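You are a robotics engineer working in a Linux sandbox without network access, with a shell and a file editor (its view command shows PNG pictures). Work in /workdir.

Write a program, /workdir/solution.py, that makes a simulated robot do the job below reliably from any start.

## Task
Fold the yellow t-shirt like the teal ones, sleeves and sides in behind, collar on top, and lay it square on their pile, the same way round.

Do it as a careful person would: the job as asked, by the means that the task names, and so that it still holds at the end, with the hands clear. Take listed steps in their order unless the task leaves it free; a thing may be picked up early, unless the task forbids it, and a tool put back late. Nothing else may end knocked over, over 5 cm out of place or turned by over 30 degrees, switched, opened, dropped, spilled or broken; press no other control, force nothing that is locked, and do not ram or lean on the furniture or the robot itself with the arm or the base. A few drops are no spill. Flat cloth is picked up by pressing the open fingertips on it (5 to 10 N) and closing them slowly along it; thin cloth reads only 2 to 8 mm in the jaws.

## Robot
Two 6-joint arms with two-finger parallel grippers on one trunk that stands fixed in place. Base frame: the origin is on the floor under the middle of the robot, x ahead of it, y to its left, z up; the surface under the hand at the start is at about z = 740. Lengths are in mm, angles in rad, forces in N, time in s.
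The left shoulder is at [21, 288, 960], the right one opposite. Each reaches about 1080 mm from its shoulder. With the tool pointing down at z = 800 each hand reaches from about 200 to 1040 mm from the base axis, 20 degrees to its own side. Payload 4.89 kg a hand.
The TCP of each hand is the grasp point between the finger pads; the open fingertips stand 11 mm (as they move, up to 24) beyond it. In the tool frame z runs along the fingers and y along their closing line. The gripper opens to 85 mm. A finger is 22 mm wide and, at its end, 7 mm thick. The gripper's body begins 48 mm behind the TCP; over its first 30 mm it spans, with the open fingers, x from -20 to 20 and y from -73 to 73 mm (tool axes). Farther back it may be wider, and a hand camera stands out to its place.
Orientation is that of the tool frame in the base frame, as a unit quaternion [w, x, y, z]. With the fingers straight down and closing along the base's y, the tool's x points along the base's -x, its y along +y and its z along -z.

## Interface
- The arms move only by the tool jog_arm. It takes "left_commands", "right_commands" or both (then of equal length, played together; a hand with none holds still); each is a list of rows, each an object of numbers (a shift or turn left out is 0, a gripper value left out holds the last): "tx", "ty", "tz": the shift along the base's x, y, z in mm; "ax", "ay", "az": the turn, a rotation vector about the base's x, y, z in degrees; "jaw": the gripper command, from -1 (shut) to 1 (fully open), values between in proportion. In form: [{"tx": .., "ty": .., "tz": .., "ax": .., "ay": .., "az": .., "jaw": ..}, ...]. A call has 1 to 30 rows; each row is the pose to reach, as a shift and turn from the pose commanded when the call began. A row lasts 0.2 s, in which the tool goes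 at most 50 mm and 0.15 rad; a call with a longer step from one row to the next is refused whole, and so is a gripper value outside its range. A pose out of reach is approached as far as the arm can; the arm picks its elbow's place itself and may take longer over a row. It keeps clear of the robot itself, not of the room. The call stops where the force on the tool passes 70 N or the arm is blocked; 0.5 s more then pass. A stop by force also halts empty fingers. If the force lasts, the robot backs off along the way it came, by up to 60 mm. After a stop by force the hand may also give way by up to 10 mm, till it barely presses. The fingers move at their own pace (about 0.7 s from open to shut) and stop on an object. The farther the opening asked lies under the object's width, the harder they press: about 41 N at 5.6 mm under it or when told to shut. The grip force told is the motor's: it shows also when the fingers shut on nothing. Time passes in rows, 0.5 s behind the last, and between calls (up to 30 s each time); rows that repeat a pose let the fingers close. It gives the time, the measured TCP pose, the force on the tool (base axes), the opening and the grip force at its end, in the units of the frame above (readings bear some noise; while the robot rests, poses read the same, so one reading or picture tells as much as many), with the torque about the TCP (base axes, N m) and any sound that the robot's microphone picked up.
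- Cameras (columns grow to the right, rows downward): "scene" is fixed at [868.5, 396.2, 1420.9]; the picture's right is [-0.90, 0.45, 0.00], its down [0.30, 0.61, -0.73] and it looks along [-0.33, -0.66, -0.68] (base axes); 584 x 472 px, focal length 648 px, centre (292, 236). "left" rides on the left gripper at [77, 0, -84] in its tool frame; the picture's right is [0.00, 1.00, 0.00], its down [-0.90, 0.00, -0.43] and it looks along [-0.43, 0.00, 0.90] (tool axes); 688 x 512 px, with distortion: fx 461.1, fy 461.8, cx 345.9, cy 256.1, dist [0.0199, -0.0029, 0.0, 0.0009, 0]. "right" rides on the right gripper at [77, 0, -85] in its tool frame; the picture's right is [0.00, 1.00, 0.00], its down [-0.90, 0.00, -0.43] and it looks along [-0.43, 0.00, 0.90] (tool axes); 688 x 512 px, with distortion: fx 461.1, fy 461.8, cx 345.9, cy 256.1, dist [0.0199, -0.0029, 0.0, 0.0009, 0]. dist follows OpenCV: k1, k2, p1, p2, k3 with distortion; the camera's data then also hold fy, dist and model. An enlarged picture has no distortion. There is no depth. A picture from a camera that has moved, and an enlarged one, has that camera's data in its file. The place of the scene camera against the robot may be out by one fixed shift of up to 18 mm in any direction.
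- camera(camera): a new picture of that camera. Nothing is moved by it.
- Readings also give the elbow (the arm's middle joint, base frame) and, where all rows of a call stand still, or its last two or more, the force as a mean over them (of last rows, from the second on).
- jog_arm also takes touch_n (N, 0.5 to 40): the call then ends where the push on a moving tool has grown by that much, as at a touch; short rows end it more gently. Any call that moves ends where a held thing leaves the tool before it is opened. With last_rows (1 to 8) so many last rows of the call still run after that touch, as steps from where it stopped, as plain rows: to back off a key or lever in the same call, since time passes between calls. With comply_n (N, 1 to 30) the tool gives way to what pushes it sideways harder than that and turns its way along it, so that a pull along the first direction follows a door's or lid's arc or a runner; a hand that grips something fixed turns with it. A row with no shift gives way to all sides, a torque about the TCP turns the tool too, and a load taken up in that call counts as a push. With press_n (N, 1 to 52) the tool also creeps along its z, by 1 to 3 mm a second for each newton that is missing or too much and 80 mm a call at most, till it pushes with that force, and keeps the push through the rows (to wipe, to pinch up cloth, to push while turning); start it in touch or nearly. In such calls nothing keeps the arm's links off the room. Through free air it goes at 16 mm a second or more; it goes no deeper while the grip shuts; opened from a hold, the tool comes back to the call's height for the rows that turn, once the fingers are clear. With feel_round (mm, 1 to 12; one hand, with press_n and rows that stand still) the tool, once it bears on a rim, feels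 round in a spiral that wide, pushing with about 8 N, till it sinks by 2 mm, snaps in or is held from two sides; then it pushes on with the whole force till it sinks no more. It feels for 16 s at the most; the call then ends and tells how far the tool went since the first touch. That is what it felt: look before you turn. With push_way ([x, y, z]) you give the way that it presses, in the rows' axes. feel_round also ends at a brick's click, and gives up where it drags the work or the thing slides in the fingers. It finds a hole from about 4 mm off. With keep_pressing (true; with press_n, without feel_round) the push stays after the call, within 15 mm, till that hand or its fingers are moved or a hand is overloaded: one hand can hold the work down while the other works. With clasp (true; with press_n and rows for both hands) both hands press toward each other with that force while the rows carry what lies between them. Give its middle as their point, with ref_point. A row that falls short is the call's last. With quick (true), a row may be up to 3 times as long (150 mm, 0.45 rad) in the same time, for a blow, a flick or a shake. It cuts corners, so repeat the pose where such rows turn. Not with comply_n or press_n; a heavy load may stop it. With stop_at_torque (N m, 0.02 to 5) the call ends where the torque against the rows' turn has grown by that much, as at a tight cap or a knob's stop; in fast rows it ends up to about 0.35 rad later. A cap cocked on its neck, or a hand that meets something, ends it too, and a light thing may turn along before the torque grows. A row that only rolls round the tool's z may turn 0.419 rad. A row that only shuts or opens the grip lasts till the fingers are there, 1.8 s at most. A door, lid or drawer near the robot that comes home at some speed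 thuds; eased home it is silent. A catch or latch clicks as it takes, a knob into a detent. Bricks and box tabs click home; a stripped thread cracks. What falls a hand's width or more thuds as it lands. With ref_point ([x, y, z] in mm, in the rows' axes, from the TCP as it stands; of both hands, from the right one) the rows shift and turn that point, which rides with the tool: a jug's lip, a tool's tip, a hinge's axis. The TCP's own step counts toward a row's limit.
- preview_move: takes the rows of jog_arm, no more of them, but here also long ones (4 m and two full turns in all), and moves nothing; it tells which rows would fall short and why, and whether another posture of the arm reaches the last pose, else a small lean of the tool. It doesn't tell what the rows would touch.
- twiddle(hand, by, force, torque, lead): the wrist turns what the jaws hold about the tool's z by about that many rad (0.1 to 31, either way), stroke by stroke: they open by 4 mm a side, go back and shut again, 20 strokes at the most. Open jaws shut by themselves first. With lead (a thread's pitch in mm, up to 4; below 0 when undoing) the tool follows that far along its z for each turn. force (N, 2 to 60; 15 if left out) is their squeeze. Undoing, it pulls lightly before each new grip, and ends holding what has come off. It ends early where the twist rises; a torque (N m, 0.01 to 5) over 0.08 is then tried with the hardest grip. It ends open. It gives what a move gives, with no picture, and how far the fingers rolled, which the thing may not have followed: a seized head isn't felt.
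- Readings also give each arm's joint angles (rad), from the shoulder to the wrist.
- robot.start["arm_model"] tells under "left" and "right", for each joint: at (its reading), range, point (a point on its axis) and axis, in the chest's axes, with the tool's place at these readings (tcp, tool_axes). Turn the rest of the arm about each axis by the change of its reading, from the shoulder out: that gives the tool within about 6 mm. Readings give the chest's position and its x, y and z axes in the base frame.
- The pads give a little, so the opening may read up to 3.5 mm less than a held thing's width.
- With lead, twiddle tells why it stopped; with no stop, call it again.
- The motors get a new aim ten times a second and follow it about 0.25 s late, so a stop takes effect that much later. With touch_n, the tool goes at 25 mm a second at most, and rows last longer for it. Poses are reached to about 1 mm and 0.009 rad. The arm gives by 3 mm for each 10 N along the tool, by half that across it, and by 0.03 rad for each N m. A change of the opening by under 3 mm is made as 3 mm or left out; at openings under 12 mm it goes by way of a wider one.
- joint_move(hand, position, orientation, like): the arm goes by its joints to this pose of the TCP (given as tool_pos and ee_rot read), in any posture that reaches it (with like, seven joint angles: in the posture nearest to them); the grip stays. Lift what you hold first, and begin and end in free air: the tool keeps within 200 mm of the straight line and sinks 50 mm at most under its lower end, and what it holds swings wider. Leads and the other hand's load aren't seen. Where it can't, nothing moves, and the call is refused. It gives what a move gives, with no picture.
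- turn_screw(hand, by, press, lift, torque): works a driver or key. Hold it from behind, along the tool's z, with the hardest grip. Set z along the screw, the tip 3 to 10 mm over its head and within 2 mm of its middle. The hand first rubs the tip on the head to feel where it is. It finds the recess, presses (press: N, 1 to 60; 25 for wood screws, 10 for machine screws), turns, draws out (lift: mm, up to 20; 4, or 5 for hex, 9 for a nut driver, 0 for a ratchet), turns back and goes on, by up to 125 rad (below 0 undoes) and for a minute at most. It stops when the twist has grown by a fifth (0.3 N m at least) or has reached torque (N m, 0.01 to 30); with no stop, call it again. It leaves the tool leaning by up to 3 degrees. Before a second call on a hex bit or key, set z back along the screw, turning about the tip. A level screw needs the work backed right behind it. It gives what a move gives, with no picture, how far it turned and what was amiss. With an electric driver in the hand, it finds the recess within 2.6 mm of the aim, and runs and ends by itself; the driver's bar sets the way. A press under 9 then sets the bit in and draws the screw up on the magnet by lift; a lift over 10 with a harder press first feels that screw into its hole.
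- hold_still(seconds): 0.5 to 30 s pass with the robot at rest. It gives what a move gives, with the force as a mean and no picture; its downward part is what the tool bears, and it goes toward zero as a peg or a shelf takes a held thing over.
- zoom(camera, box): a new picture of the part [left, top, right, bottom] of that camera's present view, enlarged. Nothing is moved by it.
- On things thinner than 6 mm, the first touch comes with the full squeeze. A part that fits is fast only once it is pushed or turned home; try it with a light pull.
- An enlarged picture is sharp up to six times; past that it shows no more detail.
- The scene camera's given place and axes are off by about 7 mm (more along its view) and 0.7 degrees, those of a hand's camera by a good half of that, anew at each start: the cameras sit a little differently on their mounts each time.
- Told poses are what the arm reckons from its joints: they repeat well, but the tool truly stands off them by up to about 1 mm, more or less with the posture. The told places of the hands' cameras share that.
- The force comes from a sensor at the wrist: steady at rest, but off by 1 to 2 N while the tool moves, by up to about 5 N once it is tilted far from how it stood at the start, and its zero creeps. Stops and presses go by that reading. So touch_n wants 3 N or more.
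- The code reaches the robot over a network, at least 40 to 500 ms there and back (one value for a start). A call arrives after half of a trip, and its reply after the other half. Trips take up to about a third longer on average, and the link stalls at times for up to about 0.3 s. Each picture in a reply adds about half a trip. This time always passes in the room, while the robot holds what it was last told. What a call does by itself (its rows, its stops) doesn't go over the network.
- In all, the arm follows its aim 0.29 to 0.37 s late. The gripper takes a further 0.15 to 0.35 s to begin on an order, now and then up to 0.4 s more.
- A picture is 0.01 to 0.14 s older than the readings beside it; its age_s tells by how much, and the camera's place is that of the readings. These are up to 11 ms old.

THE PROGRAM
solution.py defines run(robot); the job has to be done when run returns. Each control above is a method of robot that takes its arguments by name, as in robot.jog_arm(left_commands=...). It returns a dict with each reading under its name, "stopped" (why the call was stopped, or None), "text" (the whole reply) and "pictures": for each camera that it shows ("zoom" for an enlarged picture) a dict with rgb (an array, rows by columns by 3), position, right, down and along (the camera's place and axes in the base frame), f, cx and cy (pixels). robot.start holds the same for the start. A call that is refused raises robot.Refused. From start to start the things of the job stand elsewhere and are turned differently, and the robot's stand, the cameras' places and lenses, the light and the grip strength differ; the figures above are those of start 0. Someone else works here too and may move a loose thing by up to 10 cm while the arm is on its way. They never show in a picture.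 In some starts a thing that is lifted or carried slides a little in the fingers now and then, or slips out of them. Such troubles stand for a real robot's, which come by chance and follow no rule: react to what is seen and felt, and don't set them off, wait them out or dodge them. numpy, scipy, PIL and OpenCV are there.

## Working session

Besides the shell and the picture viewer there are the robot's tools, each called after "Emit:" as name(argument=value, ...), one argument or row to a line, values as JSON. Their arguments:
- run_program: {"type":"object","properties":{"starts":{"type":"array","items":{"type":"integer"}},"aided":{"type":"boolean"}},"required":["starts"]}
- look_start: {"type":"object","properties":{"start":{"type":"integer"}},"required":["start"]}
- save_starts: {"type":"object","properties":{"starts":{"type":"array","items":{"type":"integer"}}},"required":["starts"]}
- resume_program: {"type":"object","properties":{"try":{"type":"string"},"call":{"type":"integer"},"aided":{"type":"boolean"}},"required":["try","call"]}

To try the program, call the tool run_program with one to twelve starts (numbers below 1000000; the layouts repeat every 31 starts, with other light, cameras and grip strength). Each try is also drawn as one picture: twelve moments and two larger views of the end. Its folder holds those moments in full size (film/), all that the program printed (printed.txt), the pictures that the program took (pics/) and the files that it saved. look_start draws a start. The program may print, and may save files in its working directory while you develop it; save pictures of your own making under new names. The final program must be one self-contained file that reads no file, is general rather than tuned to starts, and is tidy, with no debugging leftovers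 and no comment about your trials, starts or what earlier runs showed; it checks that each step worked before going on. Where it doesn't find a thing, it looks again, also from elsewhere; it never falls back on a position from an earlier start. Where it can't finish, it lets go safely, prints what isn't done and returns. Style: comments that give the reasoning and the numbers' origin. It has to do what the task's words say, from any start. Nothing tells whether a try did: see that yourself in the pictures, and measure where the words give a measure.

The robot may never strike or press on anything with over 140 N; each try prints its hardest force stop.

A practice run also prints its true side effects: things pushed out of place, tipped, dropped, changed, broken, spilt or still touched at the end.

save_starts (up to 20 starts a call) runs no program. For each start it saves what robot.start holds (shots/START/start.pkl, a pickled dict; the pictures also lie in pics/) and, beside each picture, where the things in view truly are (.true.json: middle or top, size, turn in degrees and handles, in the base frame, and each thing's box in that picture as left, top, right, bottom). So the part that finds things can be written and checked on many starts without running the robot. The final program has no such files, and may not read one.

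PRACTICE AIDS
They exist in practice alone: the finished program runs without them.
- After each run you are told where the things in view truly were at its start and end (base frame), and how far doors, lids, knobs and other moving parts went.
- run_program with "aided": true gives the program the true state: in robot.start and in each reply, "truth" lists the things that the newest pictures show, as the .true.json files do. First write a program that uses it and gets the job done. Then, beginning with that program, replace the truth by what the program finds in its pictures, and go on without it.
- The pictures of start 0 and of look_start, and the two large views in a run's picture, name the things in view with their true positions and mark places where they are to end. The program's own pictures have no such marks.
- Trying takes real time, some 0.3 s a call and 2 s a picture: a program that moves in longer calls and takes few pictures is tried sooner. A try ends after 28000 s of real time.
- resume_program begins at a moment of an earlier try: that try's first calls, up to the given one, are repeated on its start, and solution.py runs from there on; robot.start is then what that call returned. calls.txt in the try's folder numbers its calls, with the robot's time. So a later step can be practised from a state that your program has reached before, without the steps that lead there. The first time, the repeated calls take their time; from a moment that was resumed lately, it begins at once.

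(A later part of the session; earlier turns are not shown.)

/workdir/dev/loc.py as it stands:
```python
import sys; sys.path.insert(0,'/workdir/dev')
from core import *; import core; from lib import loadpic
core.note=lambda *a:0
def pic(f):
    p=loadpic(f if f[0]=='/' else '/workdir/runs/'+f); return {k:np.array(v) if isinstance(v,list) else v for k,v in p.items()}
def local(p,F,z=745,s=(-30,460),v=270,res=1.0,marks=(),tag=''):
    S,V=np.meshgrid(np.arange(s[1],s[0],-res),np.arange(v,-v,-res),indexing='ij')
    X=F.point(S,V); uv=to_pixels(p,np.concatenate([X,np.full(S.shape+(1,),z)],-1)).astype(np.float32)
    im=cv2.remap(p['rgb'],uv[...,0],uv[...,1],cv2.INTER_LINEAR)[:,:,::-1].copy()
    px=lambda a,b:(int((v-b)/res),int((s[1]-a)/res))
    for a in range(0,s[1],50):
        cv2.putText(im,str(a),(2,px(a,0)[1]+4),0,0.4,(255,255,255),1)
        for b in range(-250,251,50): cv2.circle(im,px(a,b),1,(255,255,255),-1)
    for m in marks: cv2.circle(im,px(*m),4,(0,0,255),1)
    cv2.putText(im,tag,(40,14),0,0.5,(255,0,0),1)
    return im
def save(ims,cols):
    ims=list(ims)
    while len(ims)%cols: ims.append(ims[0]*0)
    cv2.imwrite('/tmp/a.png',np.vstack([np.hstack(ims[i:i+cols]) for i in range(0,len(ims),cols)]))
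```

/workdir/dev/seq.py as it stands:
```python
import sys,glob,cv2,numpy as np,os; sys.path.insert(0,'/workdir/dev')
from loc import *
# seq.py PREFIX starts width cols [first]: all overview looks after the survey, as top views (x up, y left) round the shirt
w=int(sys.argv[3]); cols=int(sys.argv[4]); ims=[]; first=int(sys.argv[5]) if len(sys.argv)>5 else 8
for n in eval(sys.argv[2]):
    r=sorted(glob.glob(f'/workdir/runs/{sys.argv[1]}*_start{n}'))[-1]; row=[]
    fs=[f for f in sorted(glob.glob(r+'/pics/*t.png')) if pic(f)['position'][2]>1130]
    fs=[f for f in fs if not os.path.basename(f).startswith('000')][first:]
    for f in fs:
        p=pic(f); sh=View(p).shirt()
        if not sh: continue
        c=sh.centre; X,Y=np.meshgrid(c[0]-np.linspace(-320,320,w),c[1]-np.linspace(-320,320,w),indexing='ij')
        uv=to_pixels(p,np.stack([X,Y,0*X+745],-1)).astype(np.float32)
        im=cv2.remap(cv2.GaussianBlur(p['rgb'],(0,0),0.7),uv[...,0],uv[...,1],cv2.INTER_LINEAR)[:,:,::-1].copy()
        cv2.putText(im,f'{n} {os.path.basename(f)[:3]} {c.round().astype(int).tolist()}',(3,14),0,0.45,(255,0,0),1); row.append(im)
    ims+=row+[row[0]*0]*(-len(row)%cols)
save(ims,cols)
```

View /tmp/a.png

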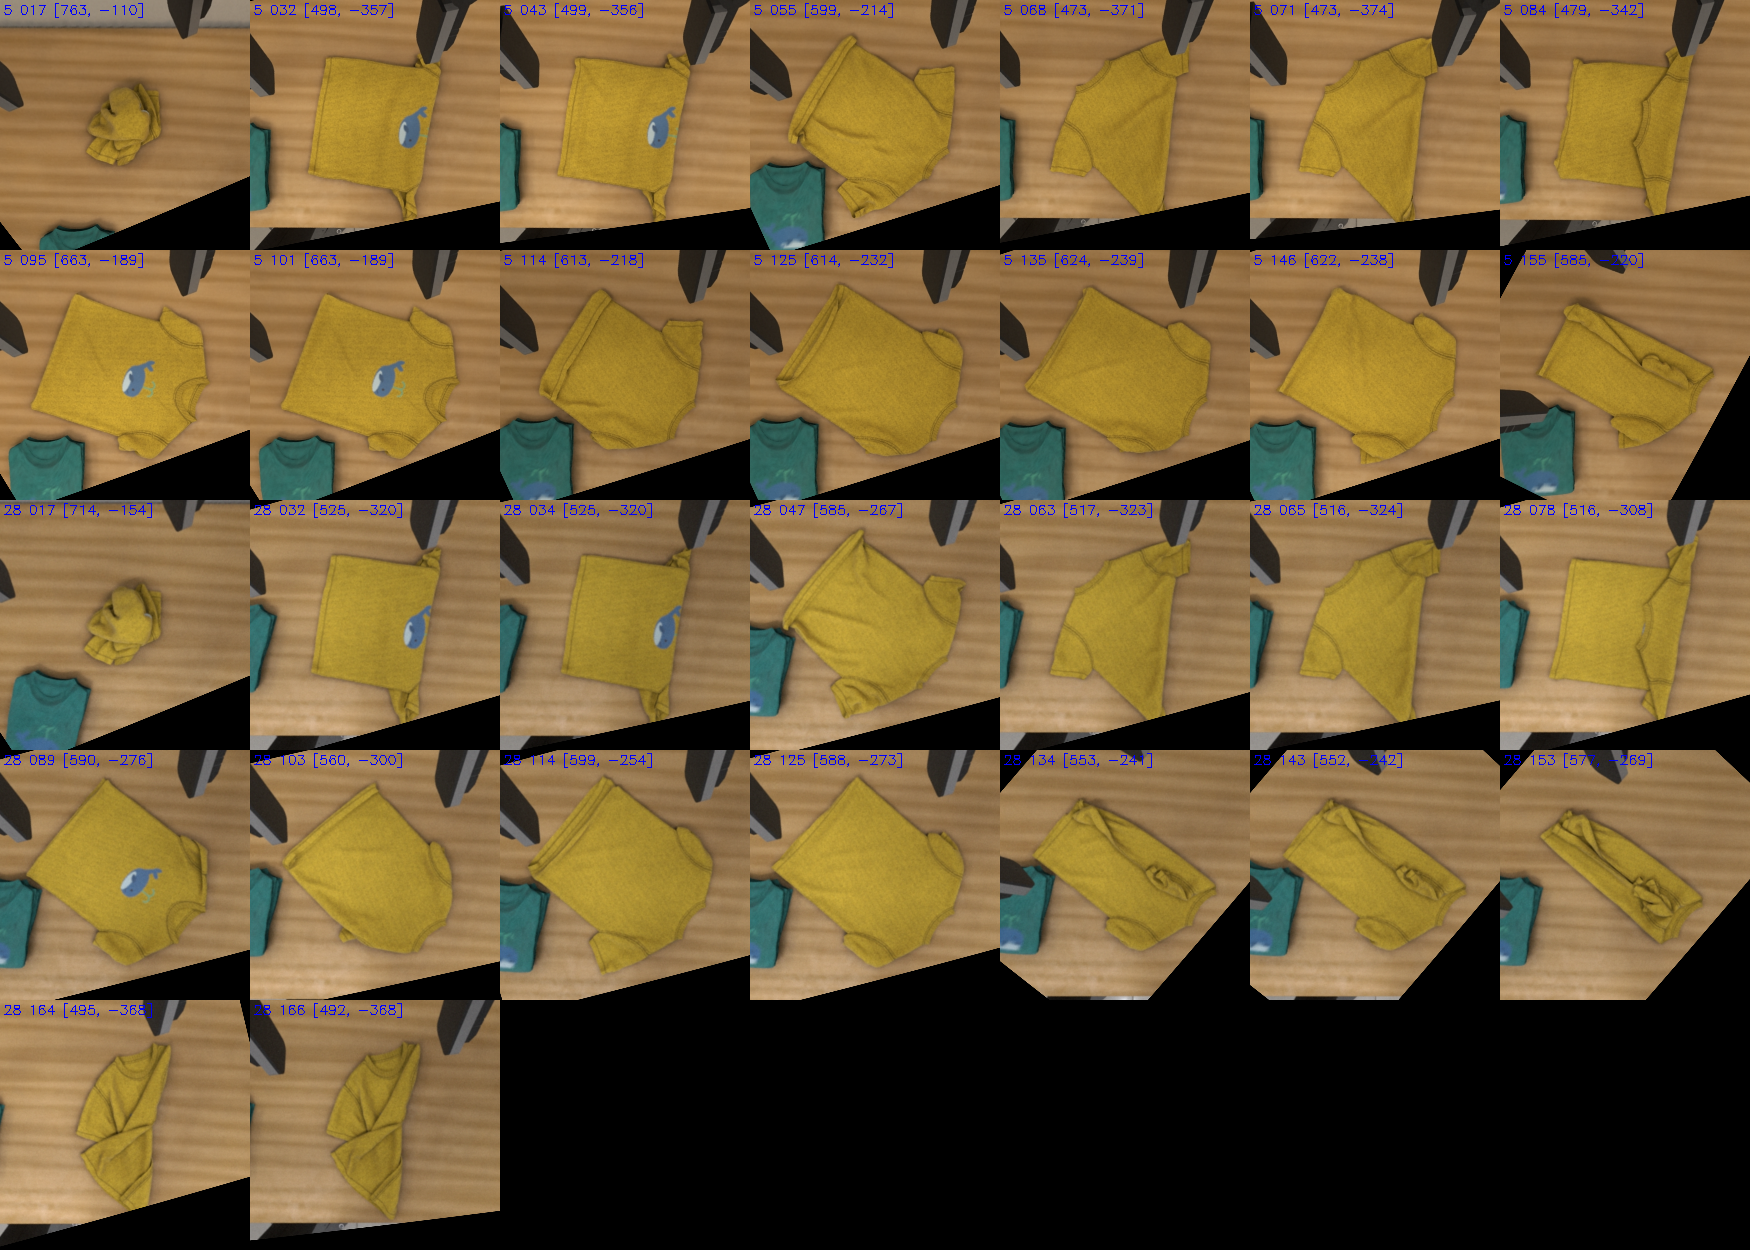

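```bash
cd /workdir; for n in 1 3 27 11 14 30; do echo "== $n"; grep -v "^   jog\|^effort\|^hem?\|^shirt\|^held True\|^pile\|^benches" runs/020_start$n/log.txt | sed 's/\.0,/,/g; s/\.0\]/]/g' | cut -c1-215; done; python dev/seq.py 020 "[1,3,27,11,14,30]" 220 9
```

```text
== 1
{'once': 1, 'steps': 15, 'dropopen': 'left'}
OPEN [array([ 755.27, -222.50]), array([625.83, -54.58])]
plan 43 17 {'left': [[626, -55, 740, -52, 0, 0], [268, -402, 754, -10, -10, -10]], 'right': [[755, -223, 740, -52, 0, 0], [706, -479, 754, -10, 0, 0]]}
stretch 211.36 500.13
held False
OPEN [array([ 712.87, -488.83]), array([ 692.26, -133.45])]
plan 43 17 {'left': [[692, -133, 740, -87, 0, 0], [268, -402, 754, -10, -10, -10]], 'right': [[713, -489, 740, -87, 0, 0], [706, -479, 754, -10, 0, 0]]}
stretch 356.53 477.59
held False
OPEN [array([ 550.20, -130.39]), array([ 226.38, -400.64])]
plan 88 17 {'left': [[550, -130, 740, -140, 0, 0], [268, -402, 754, -10, -10, -10]], 'right': [[226, -401, 740, -20, -38, 14], [706, -479, 754, 110, 0, 0]]}
stretch 422.09 493.59
body [305. 310. 311. 312. 313. 313. 313. 313. 313. 314. 314. 314. 314. 315. 315. 315. 315.] ((-7.76), (292.14)) 98113.31
SPREAD [ 518. -184.  740.  171.  270.    0.] face up False
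plan 4 12 {'left': [[385, -163, 740, -9, 0, 0], [787, -118, 754, -100, 0, 0]], 'right': [[652, -205, 740, -9, 0, 0], [738, -396, 754, -100, 0, 0]]}
body [312. 312. 312. 312. 312. 313. 313. 312. 313. 313. 313. 313. 314. 314. 314. 314. 314.] ((7.44), (415.66)) 127663.95
sleeves [(190.45), (204.34)]
frame [ 781.74  -268.69] 169.84
FOLD [  7. 415.] [[157, 156, 156, 156, 156, 157, 158, 158, 168, 179, 187, 190, 179], [156, 156, 157, 157, 157, 157, 157, 157, 197, 202, 200, 190, 179]]
plan 0 24 {'right': [[726, -402, 740, -10, 0, 0], [746, -294, 760, -10, -7, -41]], 'left': [[439, -380, 740, -10, 0, 0], [466, -229, 760, -10, -7, -41]]}
FOLD [-13. 414.] [[85, 84, 85, 86, 87, 87, 86, 87, 85, 85, 85, 85, 84], [150, 148, 150, 150, 151, 152, 153, 154, 191, 199, 199, 189, 178]]
plan 11 18 {'right': [[782, -133, 740, -10, 0, 0], [765, -226, 760, -10, 7, 41]], 'left': [[541, -41, 740, -10, 0, 0], [510, -216, 760, -10, 6, 31]]}
FOLD [-18. 411.] [[75, 75, 78, 79, 80, 81, 81, 80, 80, 81, 80, 80, 80], [78, 79, 80, 80, 81, 80, 80, 80, 79, 78, 78, 79, 77]]
plan 83 15 {'right': [[763, -320, 740, 80, 0, 0], [417, -261, 766, 80, 14, 0]], 'left': [[789, -213, 740, -100, -5, -32], [428, -152, 766, -100, 41, -7]]}
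FOLD [201. 419.] [[83, 81, 81, 81, 81, 81, 82, 81, 81, 80, 79, 79, 81], [83, 83, 82, 82, 82, 82, 82, 81, 82, 81, 81, 81, 81]]
plan 0 16 {'left': [[577, -171, 757, -100, -20, 3], [348, 171, 804, -73, 29, 9]], 'right': [[557, -290, 757, 80, -20, 3], [383, 55, 804, 107, 29, 9]]}
RESULT [ -7. 213.] [[79, 77, 78, 81, 83, 85, 86, 87, 89, 91, 94, 96], [84, 84, 84, 83, 84, 86, 88, 90, 90, 91, 92, 93]] [-2. -8. -9. -7.  2. -2.] size -6 -16 0 print 2742.13 teal None
FAULTS [] [{'name': 'yellow t-shirt', 'centre': [447, 140, 796], 'corners': [[331, 186, 802], [376, 35, 802], [573, 90, 799], [501, 262, 785]], 'top_z': 816, 'own_corners': [[529, 222, 790], [557, 110, 790], [476, 1
== 3
{'once': 1, 'steps': 15, 'drophem': 'right', 'sgap': 47, 'below': 19}
OPEN [array([ 833.29, -176.52]), array([720.46,   9.34])]
plan 51 16 {'left': [[720, 9, 740, -59, 0, 0], [258, -305, 754, 0, -14, 0]], 'right': [[833, -177, 740, -59, 0, 0], [702, -305, 754, 0, 0, 0]]}
stretch 218.32 516.80
SPREAD [481. -38. 740.   2. 264.   0.] face up True
plan 0 41 {'left': [[613, -34, 740, 2, 0, 0], [767, -98, 754, 80, 0, 0]], 'right': [[349, -43, 740, 2, 0, 0], [718, -376, 754, 80, 0, 0]]}
held False
OPEN [array([773.44, -95.58]), array([404.58,  20.45])]
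plan 37 16 {'left': [[405, 20, 740, -17, 0, 0], [258, -305, 754, 0, -14, 0]], 'right': [[773, -96, 740, -17, 0, 0], [702, -305, 754, 0, 0, 0]]}
stretch 386.08 456.57
OPEN [array([295.47, -43.73]), array([ 680.56, -298.22])]
plan 37 21 {'left': [[295, -44, 740, -33, 0, 0], [258, -305, 754, 0, -14, 0]], 'right': [[681, -298, 740, -33, 0, 0], [702, -305, 754, 0, 0, 0]]}
SETBACK a pinch took no cloth
OPEN [array([296.54, -46.43]), array([ 676.16, -294.71])]
plan 37 21 {'left': [[297, -46, 740, -33, 0, 0], [258, -305, 754, 0, -14, 0]], 'right': [[676, -295, 740, -33, 0, 0], [702, -305, 754, 0, 0, 0]]}
stretch 453.97 540.27
OPEN [array([594.81 , -52.35]), array([ 248.67, -298.80 ])]
plan 63 12 {'left': [[595, -52, 740, -145, 0, 0], [258, -305, 754, 0, -14, 0]], 'right': [[249, -299, 740, -115, -10, -22], [702, -305, 754, 30, 0, 0]]}
stretch 425.07 490.10
body [315. 313. 312. 310. 306. 305. 307. 309. 310. 311. 311. 312. 312. 312. 313. 313. 315.] ((-2.70), (323.96)) 109381.48
SPREAD [502. -27. 740. 177. 278.   0.] face up False
plan 0 41 {'left': [[363, -20, 740, -3, 0, 0], [767, -98, 754, -100, 0, 0]], 'right': [[641, -33, 740, -3, 0, 0], [718, -376, 754, -100, 0, 0]]}
body [320. 319. 318. 318. 318. 319. 319. 319. 320. 320. 319. 319. 319. 319. 319. 319. 319.] ((-3.55), (420.78)) 136041.48
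sleeves [(198.17), (195.62)]
frame [ 757.98 -239.85] 171.62
FOLD [ -5. 422.] [[161, 159, 159, 159, 160, 160, 159, 160, 164, 198, 191, 197, 185], [161, 159, 160, 160, 159, 159, 160, 160, 191, 191, 192, 195, 185]]
plan 0 24 {'right': [[713, -380, 740, -8, 0, 0], [730, -263, 760, -8, -6, -42]], 'left': [[459, -375, 740, -8, 0, 0], [483, -208, 760, -8, -6, -42]]}
FOLD [-17. 418.] [[83, 84, 84, 84, 84, 85, 86, 86, 86, 85, 85, 84, 84], [151, 148, 150, 151, 151, 150, 151, 152, 178, 186, 187, 190, 180]]
plan 0 24 {'right': [[754, -105, 740, -8, 0, 0], [740, -198, 760, -8, 6, 42]], 'left': [[477, -25, 740, -8, 0, 0], [454, -181, 760, -8, 6, 42]]}
FOLD [-23. 418.] [[73, 76, 76, 77, 78, 78, 80, 81, 82, 82, 81, 83, 82], [93, 90, 91, 91, 91, 90, 88, 87, 84, 83, 84, 85, 85]]
plan 53 18 {'right': [[751, -291, 740, 83, 0, 0], [370, -245, 766, 83, 10, -10]], 'left': [[774, -172, 740, -97, -2, -16], [376, -124, 766, -97, 42, -5]]}
FOLD [196. 415.] [[89, 89, 89, 88, 87, 87, 86, 87, 87, 87, 86, 86, 85], [86, 86, 86, 86, 85, 85, 85, 84, 83, 85, 84, 84, 83]]
plan 4 27 {'left': [[553, -141, 757, -97, -20, 2], [434, 234, 804, -87, 22, 1]], 'right': [[538, -271, 757, 83, -20, 2], [442, 104, 804, 93, 30, 2]]}
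RESULT [ -1. 224.] [[80, 82, 83, 82, 83, 83, 84, 86, 87, 90, 93, 93], [89, 88, 87, 87, 88, 89, 88, 88, 89, 90, 91, 88]] [  4.   4. -10.  -5.  -0.  -2.] size -1 -15 -3 print 2581.22 teal None
FAULTS [] [{'name': 'yellow t-shirt', 'centre': [526, 174, 796], 'corners': [[429, 252, 796], [435, 84, 799], [653, 118, 796], [616, 276, 790]], 'top_z': 817, 'own_corners': [[626, 243, 789], [626, 133, 793], [544, 
== 27
{'once': 1, 'steps': 13}
OPEN [array([760.61,  71.96]), array([675.98, 266.10])]
plan 54 13 {'left': [[676, 266, 740, -66, 0, 0], [218, -305, 754, 0, -14, 0]], 'right': [[761, 72, 740, -66, 0, 0], [662, -305, 754, 0, 0, 0]]}
stretch 211.88 457.76
held False
OPEN [array([ 628.63, -298.56]), array([778.51,  17.71])]
plan 13 17 {'left': [[779, 18, 740, 65, 0, 0], [773, -11, 754, 20, 0, 0]], 'right': [[629, -299, 740, 65, 0, 0], [355, -163, 754, 20, 0, 0]]}
stretch 350.52 421.87
OPEN [array([521.11, 215.18]), array([ 393.04, -159.40])]
plan 13 17 {'left': [[521, 215, 740, 71, 0, 0], [773, -11, 754, 20, 0, 0]], 'right': [[393, -159, 740, 71, 0, 0], [355, -163, 754, 20, 0, 0]]}
stretch 396.18 451.81
body [295. 297. 300. 303. 304. 305. 306. 307. 307. 308. 309. 310. 311. 312. 313. 314. 314.] ((-4.15), (290.26)) 92229.86
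SPREAD [416. 133. 740. 210. 249.   0.] face up False
plan 0 39 {'left': [[309, 70, 740, 30, 0, 0], [682, 101, 754, -90, 0, 0]], 'right': [[523, 195, 740, 30, 0, 0], [682, -181, 754, -90, 0, 0]]}
body [319. 319. 318. 319. 318. 318. 317. 318. 318. 318. 319. 319. 319. 320. 320. 320. 320.] ((0.46), (427.28)) 134620.82
sleeves [(198.27), (194.86)]
frame [709.96 -43.76 ] 177.78
FOLD [ -1. 428.] [[159, 158, 158, 159, 159, 159, 160, 159, 190, 198, 195, 196, 180], [160, 158, 159, 158, 158, 159, 159, 159, 158, 195, 189, 189, 174]]
plan 0 24 {'left': [[680, -186, 740, -2, 0, 0], [685, -72, 760, -2, -2, -42]], 'right': [[422, -211, 740, -2, 0, 0], [428, -41, 760, -2, -2, -42]]}
FOLD [-14. 427.] [[88, 89, 89, 89, 89, 89, 88, 88, 88, 85, 85, 85, 85], [146, 148, 148, 149, 148, 149, 150, 151, 151, 188, 185, 183, 169]]
plan 0 24 {'left': [[685, 90, 740, -2, 0, 0], [681, -3, 760, -2, 2, 42]], 'right': [[435, 135, 740, -2, 0, 0], [429, -15, 760, -2, 2, 42]]}
FOLD [-16. 425.] [[78, 78, 79, 79, 80, 81, 82, 82, 82, 81, 81, 82, 81], [77, 84, 88, 89, 88, 89, 89, 86, 84, 81, 81, 83, 83]]
plan 37 12 {'right': [[702, -99, 740, 88, 0, 0], [318, -87, 766, 88, 42, 0]], 'left': [[699, 17, 740, -92, 0, -8], [328, 28, 766, -92, 42, -1]]}
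FOLD [206. 429.] [[84, 84, 83, 83, 82, 82, 83, 83, 83, 83, 83, 83, 83], [86, 86, 86, 87, 87, 87, 87, 87, 87, 87, 87, 85, 86]]
plan 93 13 {'left': [[489, 31, 757, -92, -20, 1], [268, 402, 804, -84, -20, -20]], 'right': [[485, -95, 757, 88, -20, 1], [282, 277, 804, 96, 10, 10]]}
SETBACK a move fell short: out of reach
RESULT [-17. 206.] [[85, 83, 86, 88, 90, 92, 94, 95, 97, 100, 101, 101], [78, 81, 80, 81, 85, 88, 93, 95, 98, 103, 104, 103]] [-12. -14.  -1.  -3.   7.  10.] size -2 -4 17 print 2509.43 teal None
FAULTS [] [{'name': 'yellow t-shirt', 'centre': [351, 348, 795], 'corners': [[245, 417, 800], [275, 257, 803], [467, 255, 789], [432, 455, 797]], 'top_z': 814, 'own_corners': [[430, 414, 789], [467, 255, 789], [392,
== 11
{'once': 1, 'steps': 19, 'redo': 1}
OPEN [array([ 813.30, -121.50]), array([711.49,  68.65])]
plan 61 12 {'left': [[711, 69, 740, -62, 0, 0], [308, -362, 754, -10, -14, 0]], 'right': [[813, -122, 740, -62, 0, 0], [746, -439, 754, -10, 0, 0]]}
stretch 216.37 509.10
SPREAD [ 559. -135.  740.   -7.  270.    0.] face up True
plan 19 32 {'left': [[693, -152, 740, -7, 0, 0], [767, -98, 754, 80, 0, 0]], 'right': [[425, -118, 740, -7, 0, 0], [718, -376, 754, 80, 0, 0]]}
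body [315. 314. 313. 312. 313. 313. 313. 313. 314. 314. 314. 315. 315. 315. 316. 316. 317.] ((-7.40), (431.43)) 143153.98
sleeves [(243.22), (243.44)]
frame [ 772.00 -235.65] 169.84
FOLD [ -7. 431.] [[154, 157, 157, 157, 157, 158, 158, 158, 198, 215, 238, 230, 176], [160, 157, 155, 156, 158, 157, 159, 159, 199, 214, 235, 235, 180]]
plan 0 16 {'right': [[724, -370, 740, -10, 0, 0], [743, -263, 760, -10, -7, -41]], 'left': [[422, -396, 740, -10, 0, 0], [466, -147, 760, -10, -7, -41]]}
FOLD [-15. 423.] [[71, 74, 76, 78, 79, 79, 79, 80, 80, 78, 79, 79, 78], [155, 152, 151, 151, 153, 153, 155, 156, 196, 213, 235, 233, 182]]
plan 5 12 {'right': [[773, -96, 740, -10, 0, 0], [754, -197, 760, -10, 7, 41]], 'left': [[505, 35, 740, -10, 0, 0], [460, -214, 760, -10, 7, 41]]}
FOLD [-15. 421.] [[66, 70, 72, 74, 75, 75, 75, 75, 74, 74, 74, 74, 73], [95, 96, 98, 96, 96, 96, 96, 96, 94, 95, 95, 95, 94]]
plan 45 16 {'right': [[760, -281, 740, 80, 0, 0], [383, -217, 766, 80, 14, 0]], 'left': [[781, -163, 740, -100, -3, -16], [402, -98, 766, -100, 41, -7]]}
FOLD [198. 421.] [[86, 86, 86, 85, 84, 84, 84, 84, 84, 84, 84, 82, 84], [89, 89, 88, 89, 89, 90, 90, 90, 90, 90, 89, 89, 88]]
plan 15 18 {'left': [[569, -120, 757, -100, -20, 4], [417, 279, 804, -110, 10, -10]], 'right': [[546, -249, 757, 80, -20, 4], [372, 156, 804, 70, 28, -10]]}
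RESULT [ -0. 236.] [[72, 74, 80, 85, 91, 96, 99, 103, 105, 108, 109, 107], [97, 100, 100, 102, 105, 107, 110, 113, 115, 115, 114, 115]] [ 5. 13.  3. 14. 14. 21.] size 8 17 35 print 2494.82 teal None
FAULTS ["its size differs from the pile's", "its edges are off the pile's", 'something sticks out'] [{'name': 'yellow t-shirt', 'centre': [483, 179, 793], 'corners': [[356, 135, 797], [536, 45, 793], [610, 254, 760]
FETCH
plan 2 14 {'right': [[534, 158, 807, 51, 0, 0], [719, -355, 758, 51, 0, 0]]}
SETBACK a pinch took no cloth
RESULT [  1. 238.] [[73, 75, 79, 85, 92, 96, 100, 103, 105, 107, 108, 107], [96, 98, 100, 102, 105, 107, 110, 113, 114, 114, 113, 115]] [ 6. 15.  3. 14. 14. 20.] size 9 17 34 print 2493.72 teal None
FAULTS ["its size differs from the pile's", 'something sticks out'] [{'name': 'yellow t-shirt', 'centre': [483, 179, 793], 'corners': [[357, 135, 798], [537, 46, 791], [609, 254, 758], [413, 283, 803]], 'top_z': 819
== 14
{'once': 1, 'steps': 13, 'laytrail': 20}
OPEN [array([ 866.68, -131.69 ]), array([743.85,  49.87])]
plan 66 12 {'left': [[744, 50, 740, -56, 0, 0], [308, -362, 754, -10, -14, 0]], 'right': [[867, -132, 740, -56, 0, 0], [746, -439, 754, -10, 0, 0]]}
stretch 220.08 518.39
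SPREAD [ 561. -135.  740.   -6.  280.    0.] face up True
plan 40 13 {'left': [[700, -149, 740, -6, 0, 0], [807, -58, 754, 80, -10, -10]], 'right': [[421, -121, 740, -6, 0, 0], [758, -336, 754, 80, -20, 3]]}
body [319. 317. 320. 321. 321. 322. 323. 322. 322. 322. 321. 320. 320. 320. 319. 318. 317.] ((-12.02), (437.15)) 146462.24
sleeves [(244.32), (235.42)]
frame [ 800.41 -190.36] 169.47
FOLD [-11. 436.] [[160, 161, 161, 160, 160, 160, 159, 159, 197, 214, 241, 228, 176], [163, 157, 161, 162, 161, 160, 158, 155, 195, 214, 233, 226, 175]]
plan 0 24 {'right': [[750, -328, 740, -11, 0, 0], [772, -213, 760, -11, -8, -41]], 'left': [[444, -349, 740, -11, 0, 0], [491, -98, 760, -11, -8, -41]]}
FOLD [-22. 429.] [[75, 78, 81, 82, 83, 83, 84, 84, 82, 82, 81, 83, 80], [156, 151, 155, 157, 157, 157, 157, 157, 195, 214, 234, 229, 175]]
plan 0 24 {'right': [[802, -52, 740, -11, 0, 0], [783, -151, 760, -11, 8, 41]], 'left': [[532, 79, 740, -11, 0, 0], [487, -162, 760, -11, 8, 41]]}
FOLD [-26. 427.] [[67, 72, 75, 77, 78, 79, 79, 81, 80, 80, 80, 82, 80], [100, 100, 99, 100, 99, 99, 99, 98, 98, 97, 99, 100, 99]]
plan 16 18 {'right': [[799, -238, 740, 80, 0, 0], [389, -169, 766, 80, 41, -7]], 'left': [[821, -115, 740, -100, -3, -16], [409, -45, 766, -100, 41, -7]]}
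FOLD [210. 442.] [[91, 90, 89, 89, 89, 89, 89, 89, 88, 88, 88, 88, 89], [97, 97, 97, 97, 98, 99, 99, 100, 100, 99, 98, 98, 98]]
plan 24 15 {'left': [[592, -66, 757, -101, -20, 4], [388, 243, 804, -66, 21, 9]], 'right': [[566, -206, 757, 79, -20, 4], [445, 112, 804, 114, 27, 12]]}
RESULT [-13. 211.] [[84, 85, 86, 89, 90, 92, 94, 95, 95, 95, 96, 96], [94, 93, 92, 92, 93, 94, 97, 98, 99, 100, 101, 100]] [ -8. -15.  -3.  -1.   0.   5.] size -7 -4 5 print 2880.39 teal None
FAULTS [] [{'name': 'yellow t-shirt', 'centre': [485, 201, 796], 'corners': [[371, 240, 803], [434, 82, 800], [623, 189, 804], [547, 329, 794]], 'top_z': 818, 'own_corners': [[561, 301, 796], [591, 211, 788], [488, 
== 30
{'once': 1, 'steps': 13, 'tilt': 30}
OPEN [array([817.74, -80.00]), array([686.99,  88.77])]
plan 56 17 {'left': [[687, 89, 740, -52, 0, 0], [268, -402, 754, -10, -10, -10]], 'right': [[818, -80, 740, -52, 0, 0], [706, -479, 754, -10, 0, 0]]}
stretch 214.94 506.86
SPREAD [ 517. -183.  740.   -7.  268.    0.] face up True
plan 19 30 {'left': [[650, -199, 740, -7, 0, 0], [762, 21, 754, 90, 0, 0]], 'right': [[384, -166, 740, -7, 0, 0], [762, -261, 754, 90, 0, 0]]}
body [313. 313. 313. 313. 314. 313. 313. 313. 313. 313. 313. 313. 314. 314. 313. 313. 312.] ((-8.86), (401.23)) 132954.38
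sleeves [(238.59), (229.93)]
frame [ 768.75  -116.85] 181.02
FOLD [ -9. 401.] [[159, 157, 157, 157, 157, 157, 157, 156, 198, 218, 235, 230, 182], [159, 156, 157, 157, 157, 157, 156, 156, 197, 210, 227, 229, 179]]
plan 19 24 {'right': [[747, -258, 740, 1, 0, 0], [745, -148, 760, 1, 1, -42]], 'left': [[482, -337, 740, 1, 8, 0], [477, -93, 760, 1, 1, -42]]}
FOLD [-11. 399.] [[89, 91, 92, 91, 92, 91, 92, 92, 90, 89, 90, 91, 89], [152, 150, 152, 153, 153, 154, 154, 153, 196, 209, 226, 230, 182]]
plan 12 10 {'right': [[742, 17, 740, 1, 0, 0], [744, -79, 760, 1, -1, 42]], 'left': [[471, 85, 740, 1, 0, 0], [475, -144, 760, 1, 0, 42]]}
FOLD [-28. 395.] [[80, 83, 85, 85, 87, 87, 87, 87, 88, 86, 87, 88, 87], [80, 83, 84, 85, 85, 83, 83, 83, 83, 82, 84, 85, 85]]
plan 10 14 {'right': [[763, -176, 740, 91, 0, 0], [438, -184, 766, 91, 42, 1]], 'left': [[767, -58, 740, -89, 0, 0], [429, -66, 766, -89, 42, 0]]}
FOLD [181. 388.] [[86, 85, 85, 85, 86, 86, 87, 87, 87, 87, 87, 87, 86], [87, 87, 86, 86, 86, 87, 87, 87, 87, 88, 88, 88, 88]]
plan 45 14 {'left': [[568, -57, 757, -89, -30, -1], [327, 355, 804, -88, -10, 10]], 'right': [[570, -186, 757, 91, -30, -1], [332, 226, 804, 92, 30, 1]]}
RESULT [ -3. 218.] [[82, 84, 84, 86, 88, 90, 92, 95, 97, 99, 101, 102], [87, 87, 87, 86, 86, 87, 87, 86, 86, 86, 85, 85]] [ 2. -0. -2. -7.  9. -6.] size -3 -9 3 print 2591.75 teal None
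FAULTS [] [{'name': 'yellow t-shirt', 'centre': [403, 301, 794], 'corners': [[302, 374, 807], [322, 207, 786], [514, 221, 801], [490, 407, 794]], 'top_z': 817, 'own_corners': [[503, 353, 783], [504, 272, 787], [415,
```

View /tmp/a.png

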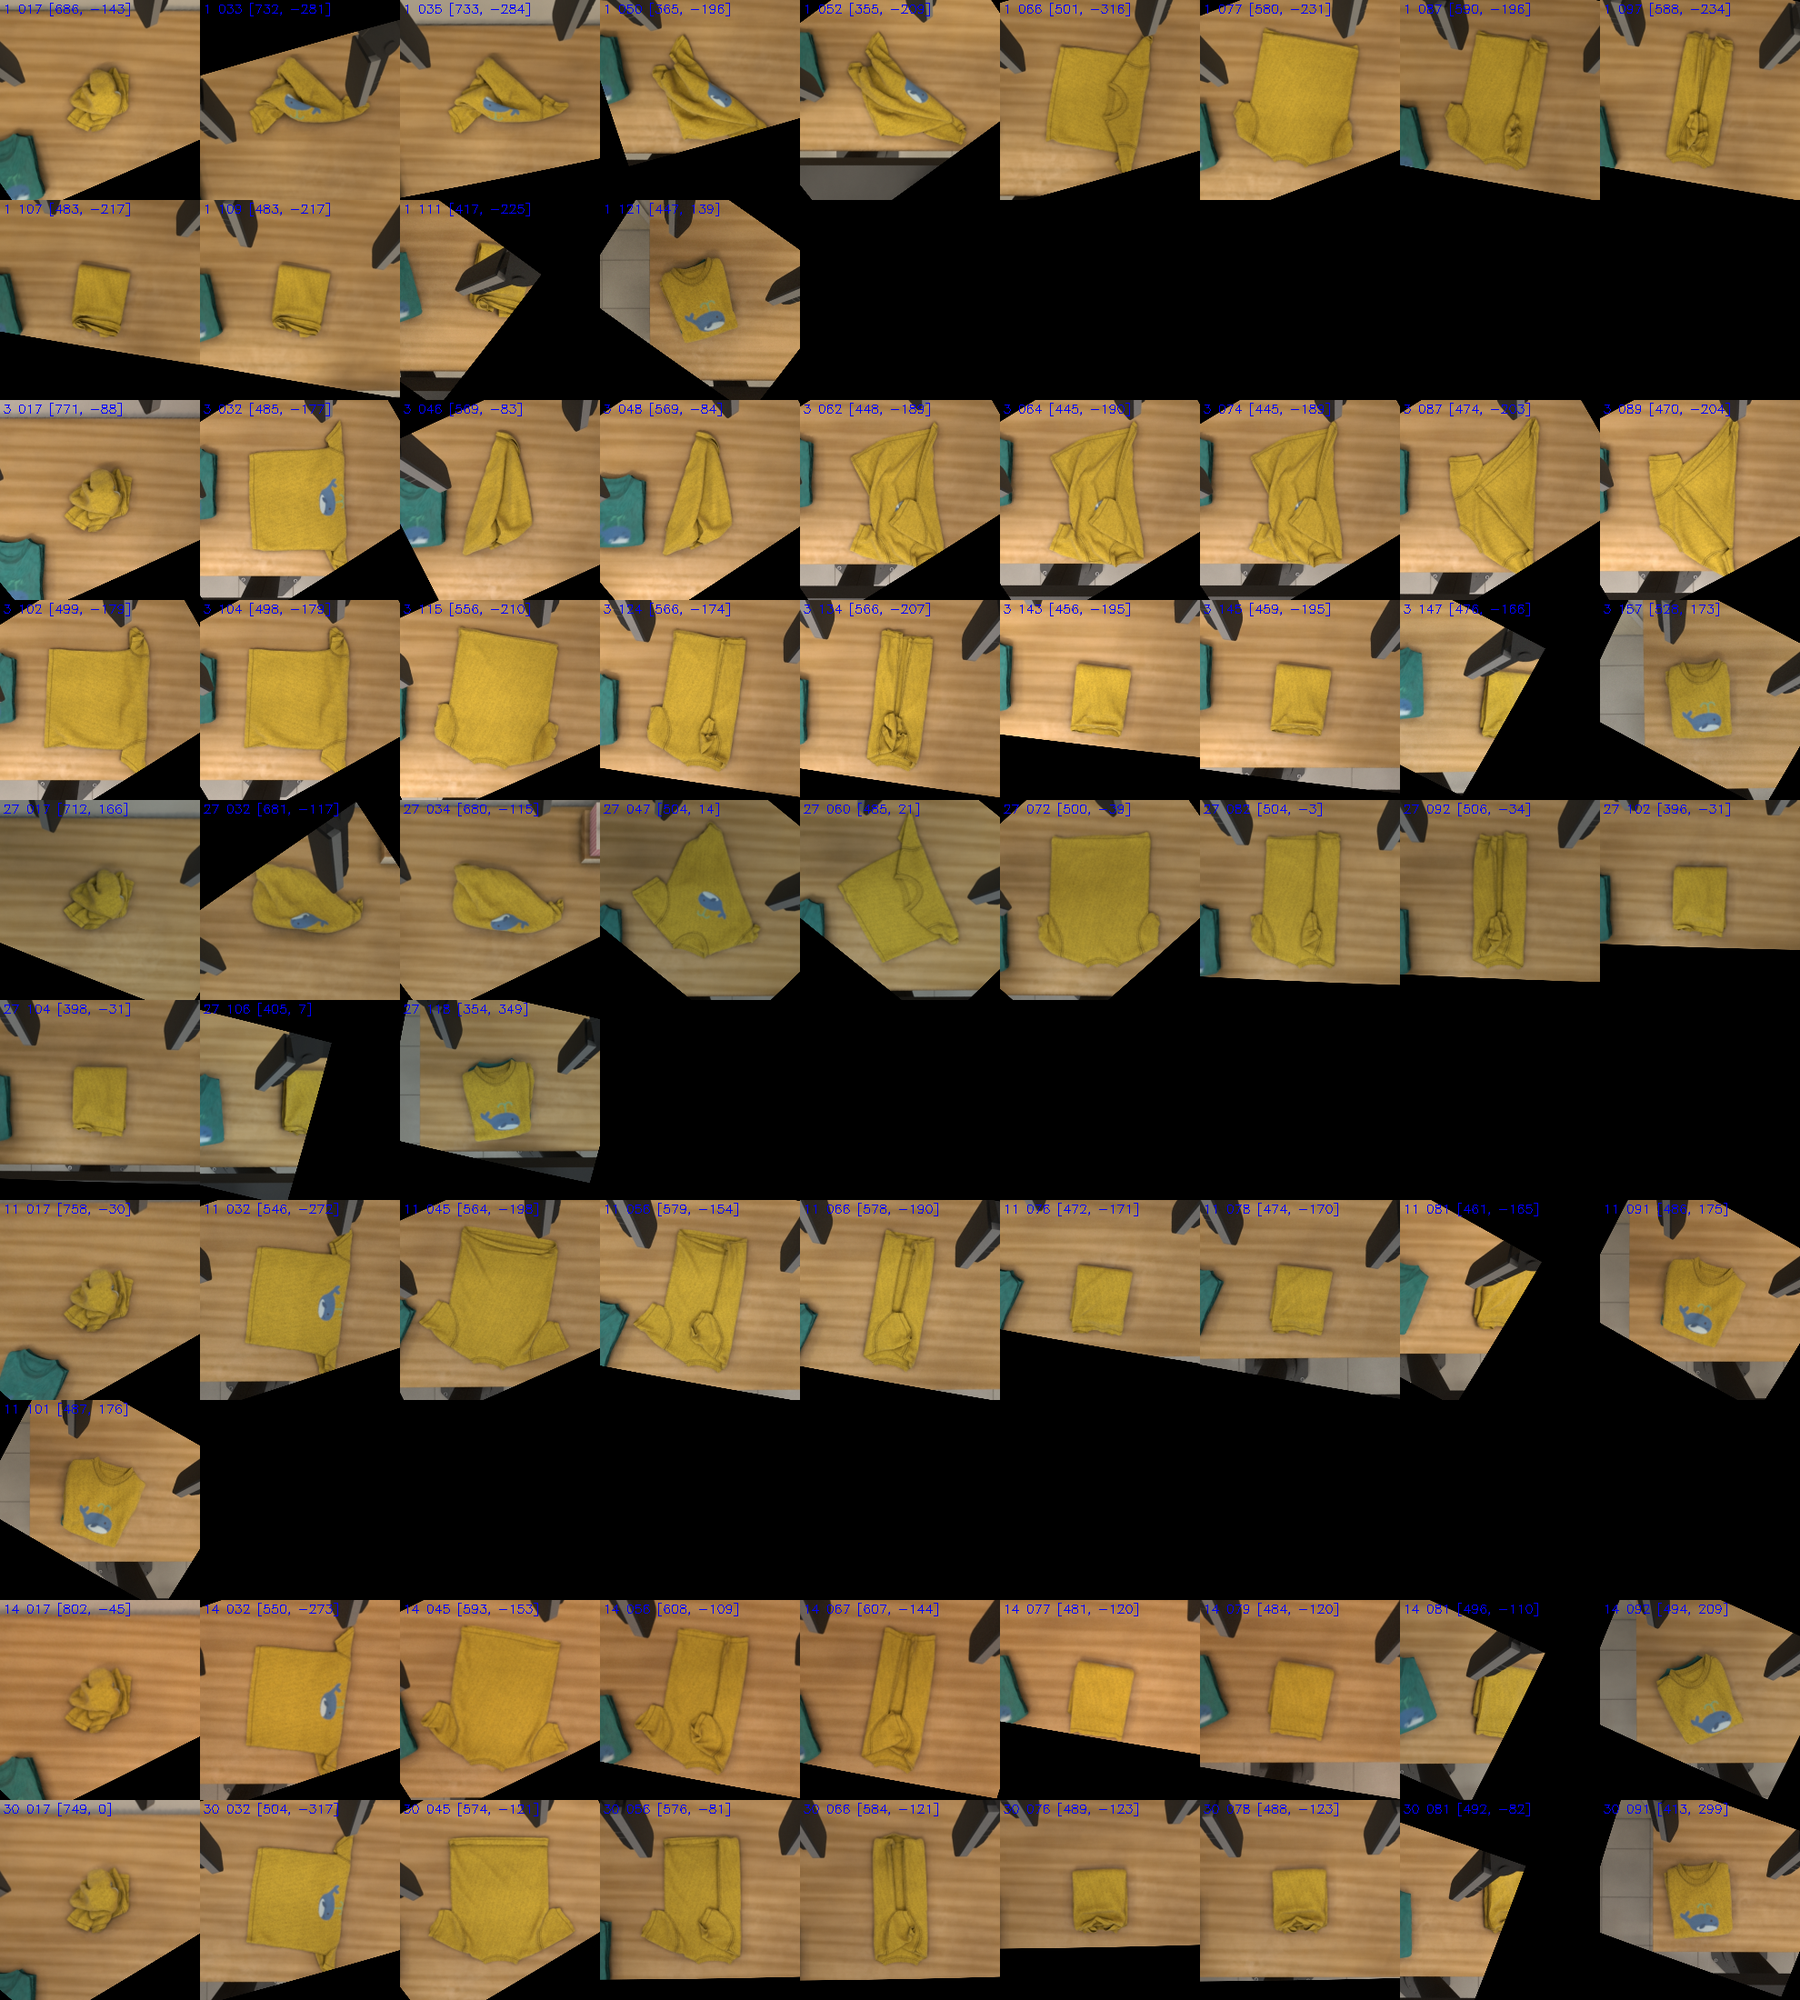

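```bash
cd /workdir; for n in 1 3 27 11 14 30 22 12; do echo "== $n"; sed -n '/^pile/,/^RESULT/p' runs/020_start$n/log.txt | grep "jog" | sed -n '3,6p' | cut -c1-200; done; for n in 12 5; do echo == $n; grep -B5 -A3 "SETBACK a move" runs/020_start$n/log.txt | cut -c1-220; done; grep -n -A6 "^stretch" runs/020_start27/log.txt | head -9 | cut -c1-260;  grep -n -A6 "^stretch" runs/020_start1/log.txt | sed -n '9,14p' | cut -c1-260
```

```text
== 1
   jog 343.0 l [ 577 -170  750 -100  -20    3] F[-0.2, -0.8, 7.7] w8.0 r [ 557 -290  746   80  -20    4] F[-1.0, 1.1, 7.4] w8.0 
   jog 349.0 l [348 170 802 -73  29   9] F[1.4, 0.6, 0.7] w6.5 r [383  55 801 107  29   9] F[0.5, 0.4, 1.0] w6.5 
   jog 350.9 l [348 170 802 -73  29   9] F[1.5, 0.5, 0.0] w26.2 r [383  55 801 107  29   8] F[-0.2, 0.6, 0.8] w26.2 
   jog 352.3 l [326 164 861 -73  29   9] F[0.7, 0.5, 0.1] w26.2 r [361  49 861 107  29   8] F[0.1, 0.3, 0.5] w26.2 
== 3
   jog 471.9 l [ 554 -142  747  -97  -20    3] F[-1.6, 0.7, 6.8] w7.1 r [ 538 -272  748   83  -20    2] F[1.1, 0.4, 7.2] w8.2 
   jog 478.3 l [434 235 801 -86  22   1] F[0.4, -1.8, 1.1] w4.4 r [442 103 802  93  30   2] F[-1.2, 1.0, -0.2] w6.5 
   jog 480.2 l [434 235 801 -86  22   1] F[0.3, -1.8, 0.8] w24.5 r [442 103 802  93  30   2] F[-1.5, 0.7, -0.3] w26.5 
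   jog 481.9 l [417 234 861 -86  23   1] F[0.5, -2.4, -0.2] w24.5 r [419 102 862  93  30   2] F[-1.3, 0.3, 0.4] w26.5 
== 27
   jog 296.6 l [490  31 747 -92 -20   0] F[-1.8, -0.4, 6.9] w7.2 r [486 -94 746  88 -20   1] F[-1.4, 1.8, 7.9] w6.5 
   jog 302.7 l [268 402 802 -84 -20 -20] F[0.2, -0.4, 0.7] w6.8 r [281 276 802  96  10  10] F[0.0, 0.6, 0.6] w4.2 
   jog 304.1 l [268 402 802 -84 -20 -20] F[-0.8, -0.1, 0.2] w27.0 r [282 276 802  96  10  10] F[-0.4, 0.1, 0.5] w23.9 
   jog 305.2 l [283 417 861 -84 -19 -20] F[-0.4, -0.2, -0.6] w27.0 r [278 273 830  96  10  10] F[-0.2, -0.8, -0.3] w23.9  right hand out of reach, approached as far as the arm can
== 11
   jog 235.9 l [ 570 -120  746 -100  -20    3] F[0.9, -2.1, 7.0] w6.7 r [ 547 -249  748   79  -19    4] F[1.3, 0.8, 6.5] w4.8 
   jog 241.8 l [ 416  279  802 -110   10  -10] F[0.1, 1.1, 0.1] w5.3 r [372 156 801  70  28 -11] F[0.0, -0.3, -0.2] w4.5 
   jog 243.3 l [ 416  279  802 -110   10  -10] F[-0.5, 1.0, 0.1] w25.2 r [372 156 801  70  28 -11] F[-0.2, -0.3, -0.5] w24.4 
   jog 244.4 l [ 408  287  861 -110   10  -10] F[0.1, 0.5, -0.4] w25.2 r [351 164 862  70  28 -11] F[-0.3, -0.1, 0.0] w24.4 
== 14
   jog 269.7 l [ 591  -66  749 -100  -20    3] F[-0.3, -0.3, 7.4] w6.4 r [ 565 -206  749   80  -20    4] F[-2.6, 0.6, 9.5] w6.8 
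   jog 276.8 l [413 254 829 -66  24  11] F[0.7, -2.2, -2.0] w5.2 r [471 122 829 113  28  12] F[0.0, 0.1, -0.3] w6.4 
   jog 278.4 l [389 243 801 -66  21   9] F[0.9, -1.8, -1.3] w5.2 r [446 112 802 113  28  12] F[-0.4, 0.0, 0.5] w6.4 
   jog 280.2 l [388 243 801 -66  21   9] F[0.6, -1.9, -1.7] w25.2 r [446 112 802 113  28  12] F[-0.6, -0.2, 0.3] w26.4 
== 30
   jog 228.0 l [568 -58 747 -89 -30  -1] F[0.7, 0.9, 8.1] w8.8 r [ 570 -186  746   92  -30   -1] F[-0.1, 2.0, 7.6] w7.6 
   jog 234.2 l [327 356 802 -87  -9  10] F[2.0, -0.1, 2.5] w7.2 r [333 226 801  92  30   1] F[-0.4, -0.1, 1.6] w6.5 
   jog 235.4 l [326 355 801 -87 -10  10] F[0.8, 0.0, 1.0] w27.2 r [333 226 801  92  30   1] F[-0.5, -0.4, 1.3] w26.5 
   jog 236.6 l [334 347 861 -87  -9  10] F[0.4, 0.4, -0.8] w27.2 r [310 225 860  92  30   1] F[-1.2, -0.3, 0.3] w26.5 
== 22
   jog 226.9 l [ 602 -189  748  -92  -20    1] F[-1.0, 0.0, 9.1] w6.8 r [ 595 -312  748   88  -20    1] F[0.2, 0.8, 9.6] w7.9 
   jog 232.9 l [456 159 800 -82  29   5] F[1.2, -1.3, 2.3] w4.0 r [474  36 801  99  30   5] F[-1.2, -0.1, 0.0] w6.8 
   jog 234.4 l [456 159 799 -82  30   5] F[1.2, -0.8, 1.8] w23.9 r [475  36 801  99  30   5] F[-1.7, -1.5, -0.7] w26.8 
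   jog 235.5 l [433 155 859 -82  29   5] F[1.3, -0.2, 1.8] w23.9 r [453  32 861  99  30   5] F[-1.9, -0.6, -0.8] w26.8 
== 12
   jog 288.5 l [ 616 -170  749  -17   10  -24] F[1.7, 0.4, 7.5] w7.1 r [ 741 -208  748  164   -6  -20] F[-1.8, -0.9, 8.9] w8.1 
   jog 295.4 l [287  14 800 -64  27  13] F[-1.3, -0.1, 2.2] w5.6 r [ 346 -104  800  116   21   10] F[0.6, 1.3, 0.8] w6.8 
   jog 296.9 l [287  14 800 -64  27  13] F[-2.1, 0.1, 1.5] w25.7 r [ 346 -104  800  116   21   10] F[0.2, 0.6, 0.4] w26.7 
   jog 298.1 l [267   4 860 -64  27  13] F[-2.4, -0.1, 0.9] w25.7 r [ 329 -112  859  116   21   10] F[0.3, 0.7, -0.3] w26.7 
== 12
   jog 59.3 l [613 -96 744 -75   0   0] F[-1.0, -1.2, 7.5] w2.8 r [ 670 -305  742  -75    0    0] F[0.4, 0.8, 6.6] w2.8 
   jog 61.8 l [ 533  -98 1087  -55    0    0] F[0.8, -0.2, -1.4] w2.8 r [ 656 -279 1086  -55    0    0] F[0.5, 0.5, -0.5] w2.8 
   jog 68.5 l [ 449   24 1087  -55    0    0] F[2.6, -3.2, -1.2] w2.8 r [ 740 -402 1086  -55    0    0] F[-1.9, 3.5, -0.6] w2.8 
stretch 218.39 515.99
   jog 73.7 l [ 209 -340  846  -10  -30  -30] F[4.3, -0.7, -1.7] w2.8 r [ 688 -419  852  -10    0    0] F[-0.3, 0.5, -0.5] w2.8  right hand out of reach, approached as far as the arm can
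SETBACK a move fell short: out of reach
   jog 75.6 l [ 210 -340  815  -10  -30  -30] F[3.7, -0.9, -1.4] w2.8 r [ 688 -419  815  -10    0    0] F[-0.2, -0.1, 0.0] w2.8 
   jog 77.1 l [ 210 -340  815  -10  -30  -30] F[3.3, -0.7, -1.2] w22.9 r [ 689 -420  815  -10    0    0] F[0.2, 0.2, 0.2] w22.9 
   jog 78.2 l [ 231 -319  875  -10  -30  -30] F[3.1, -0.8, -1.2] w22.9 r [ 688 -419  875  -10    0    0] F[0.4, 0.4, -0.4] w22.9 
== 5
SPREAD [718. -22. 740. -21. 276.   0.] face up True
plan 99 10 {'left': [[846, -73, 740, -171, 8, 1], [589, -5, 754, 0, 0, 0]], 'right': [[589, 28, 740, -51, 0, 0], [833, -146, 754, 120, 0, 0]]}
   jog 292.1 l [ 798   18  843 -145    7    1] F[-0.6, -0.2, 0.2] w30.1 r [594  -6 866 -42  -1   0] F[0.9, -0.7, 0.2] w30.4  left hand out of reach, approached as far as the arm can right hand out of reach, approached as
   jog 293.1 l [ 798   18  853 -145    7    1] F[-0.6, -0.4, 0.0] w30.1 r [594  -5 883 -42  -1   0] F[0.4, 0.1, 0.0] w30.4  left hand out of reach, approached as far as the arm can
   jog 294.1 l [ 798   18  862 -145    7    1] F[-0.2, -0.9, 0.1] w30.1 r [594  -6 892 -42  -1   0] F[0.0, 0.3, -0.2] w30.4  left hand out of reach, approached as far as the arm can
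SETBACK a move fell short: out of reach
   jog 300.8 l [ 490  599 1030   20    0    0] F[-0.8, -0.9, 0.0] w85.0 r [ 620 -205 1199   21  -10   -4] F[-0.4, 0.4, -0.8] w85.0 
shirt [ 663. -189.] 125713 True
hem? [ 546. -372.] [ 837. -293.] {'bow': (72.37), 'width': (301.50), 'seam': (0.01), 'flaw': (109.42)} [[179.0, 207.0, 205.0], [142.0, 174.0, 207.0]]
26:stretch 211.88 457.76
27-   jog 79.5 l [ 226 -304  755    1  -14    0] F[-0.2, -0.3, -0.5] w0.0 r [ 652 -305  754    0    0    0] F[0.0, 0.7, 0.4] w2.7 
28-   jog 80.7 l [ 226 -304  755    1  -14    0] F[-0.3, -0.3, -0.5] w20.1 r [ 652 -305  755    0    0    0] F[-0.2, 0.2, -0.7] w22.8 
29-   jog 81.9 l [ 238 -304  814    1  -14    0] F[-0.4, -0.6, 0.0] w20.1 r [ 652 -305  814    0    0    0] F[0.8, 0.1, -0.8] w22.8 
30-held False
31-   jog 87.6 l [ 490  600 1030   19    0    0] F[-0.5, -0.7, -0.4] w85.1 r [ 482 -126 1191   35  -18  -13] F[0.0, 0.4, 0.0] w85.1 
32-   jog 89.7 l [ 490  600 1030   20    0    0] F[-0.1, 0.0, 0.0] w85.1 r [ 639 -138 1199   26  -10   -5] F[-0.5, 0.8, -0.4] w84.7 
--
41:stretch 350.52 421.87
45:stretch 356.53 477.59
46-   jog 132.6 l [ 267 -401  754  -10  -10  -10] F[0.5, 0.7, 1.5] w4.9 r [ 706 -479  754  -10    0    0] F[-0.2, -0.1, -0.2] w0.0 
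47-   jog 134.3 l [ 267 -402  754  -10  -10  -10] F[0.4, 0.5, 1.7] w24.7 r [ 706 -479  754  -10    0    0] F[0.0, 0.5, 0.0] w20.1 
48-   jog 135.7 l [ 275 -394  813  -10  -10  -10] F[0.0, 0.5, 0.2] w24.7 r [ 706 -479  814  -10    0    0] F[0.1, 0.2, -0.3] w20.1 
49-held False
50-   jog 142.0 l [ 490  601 1030   20    0    0] F[-0.5, -0.6, 0.3] w85.1 r [ 561 -278 1191   16  -22   -6] F[-0.6, -0.9, -0.7] w85.1 
```

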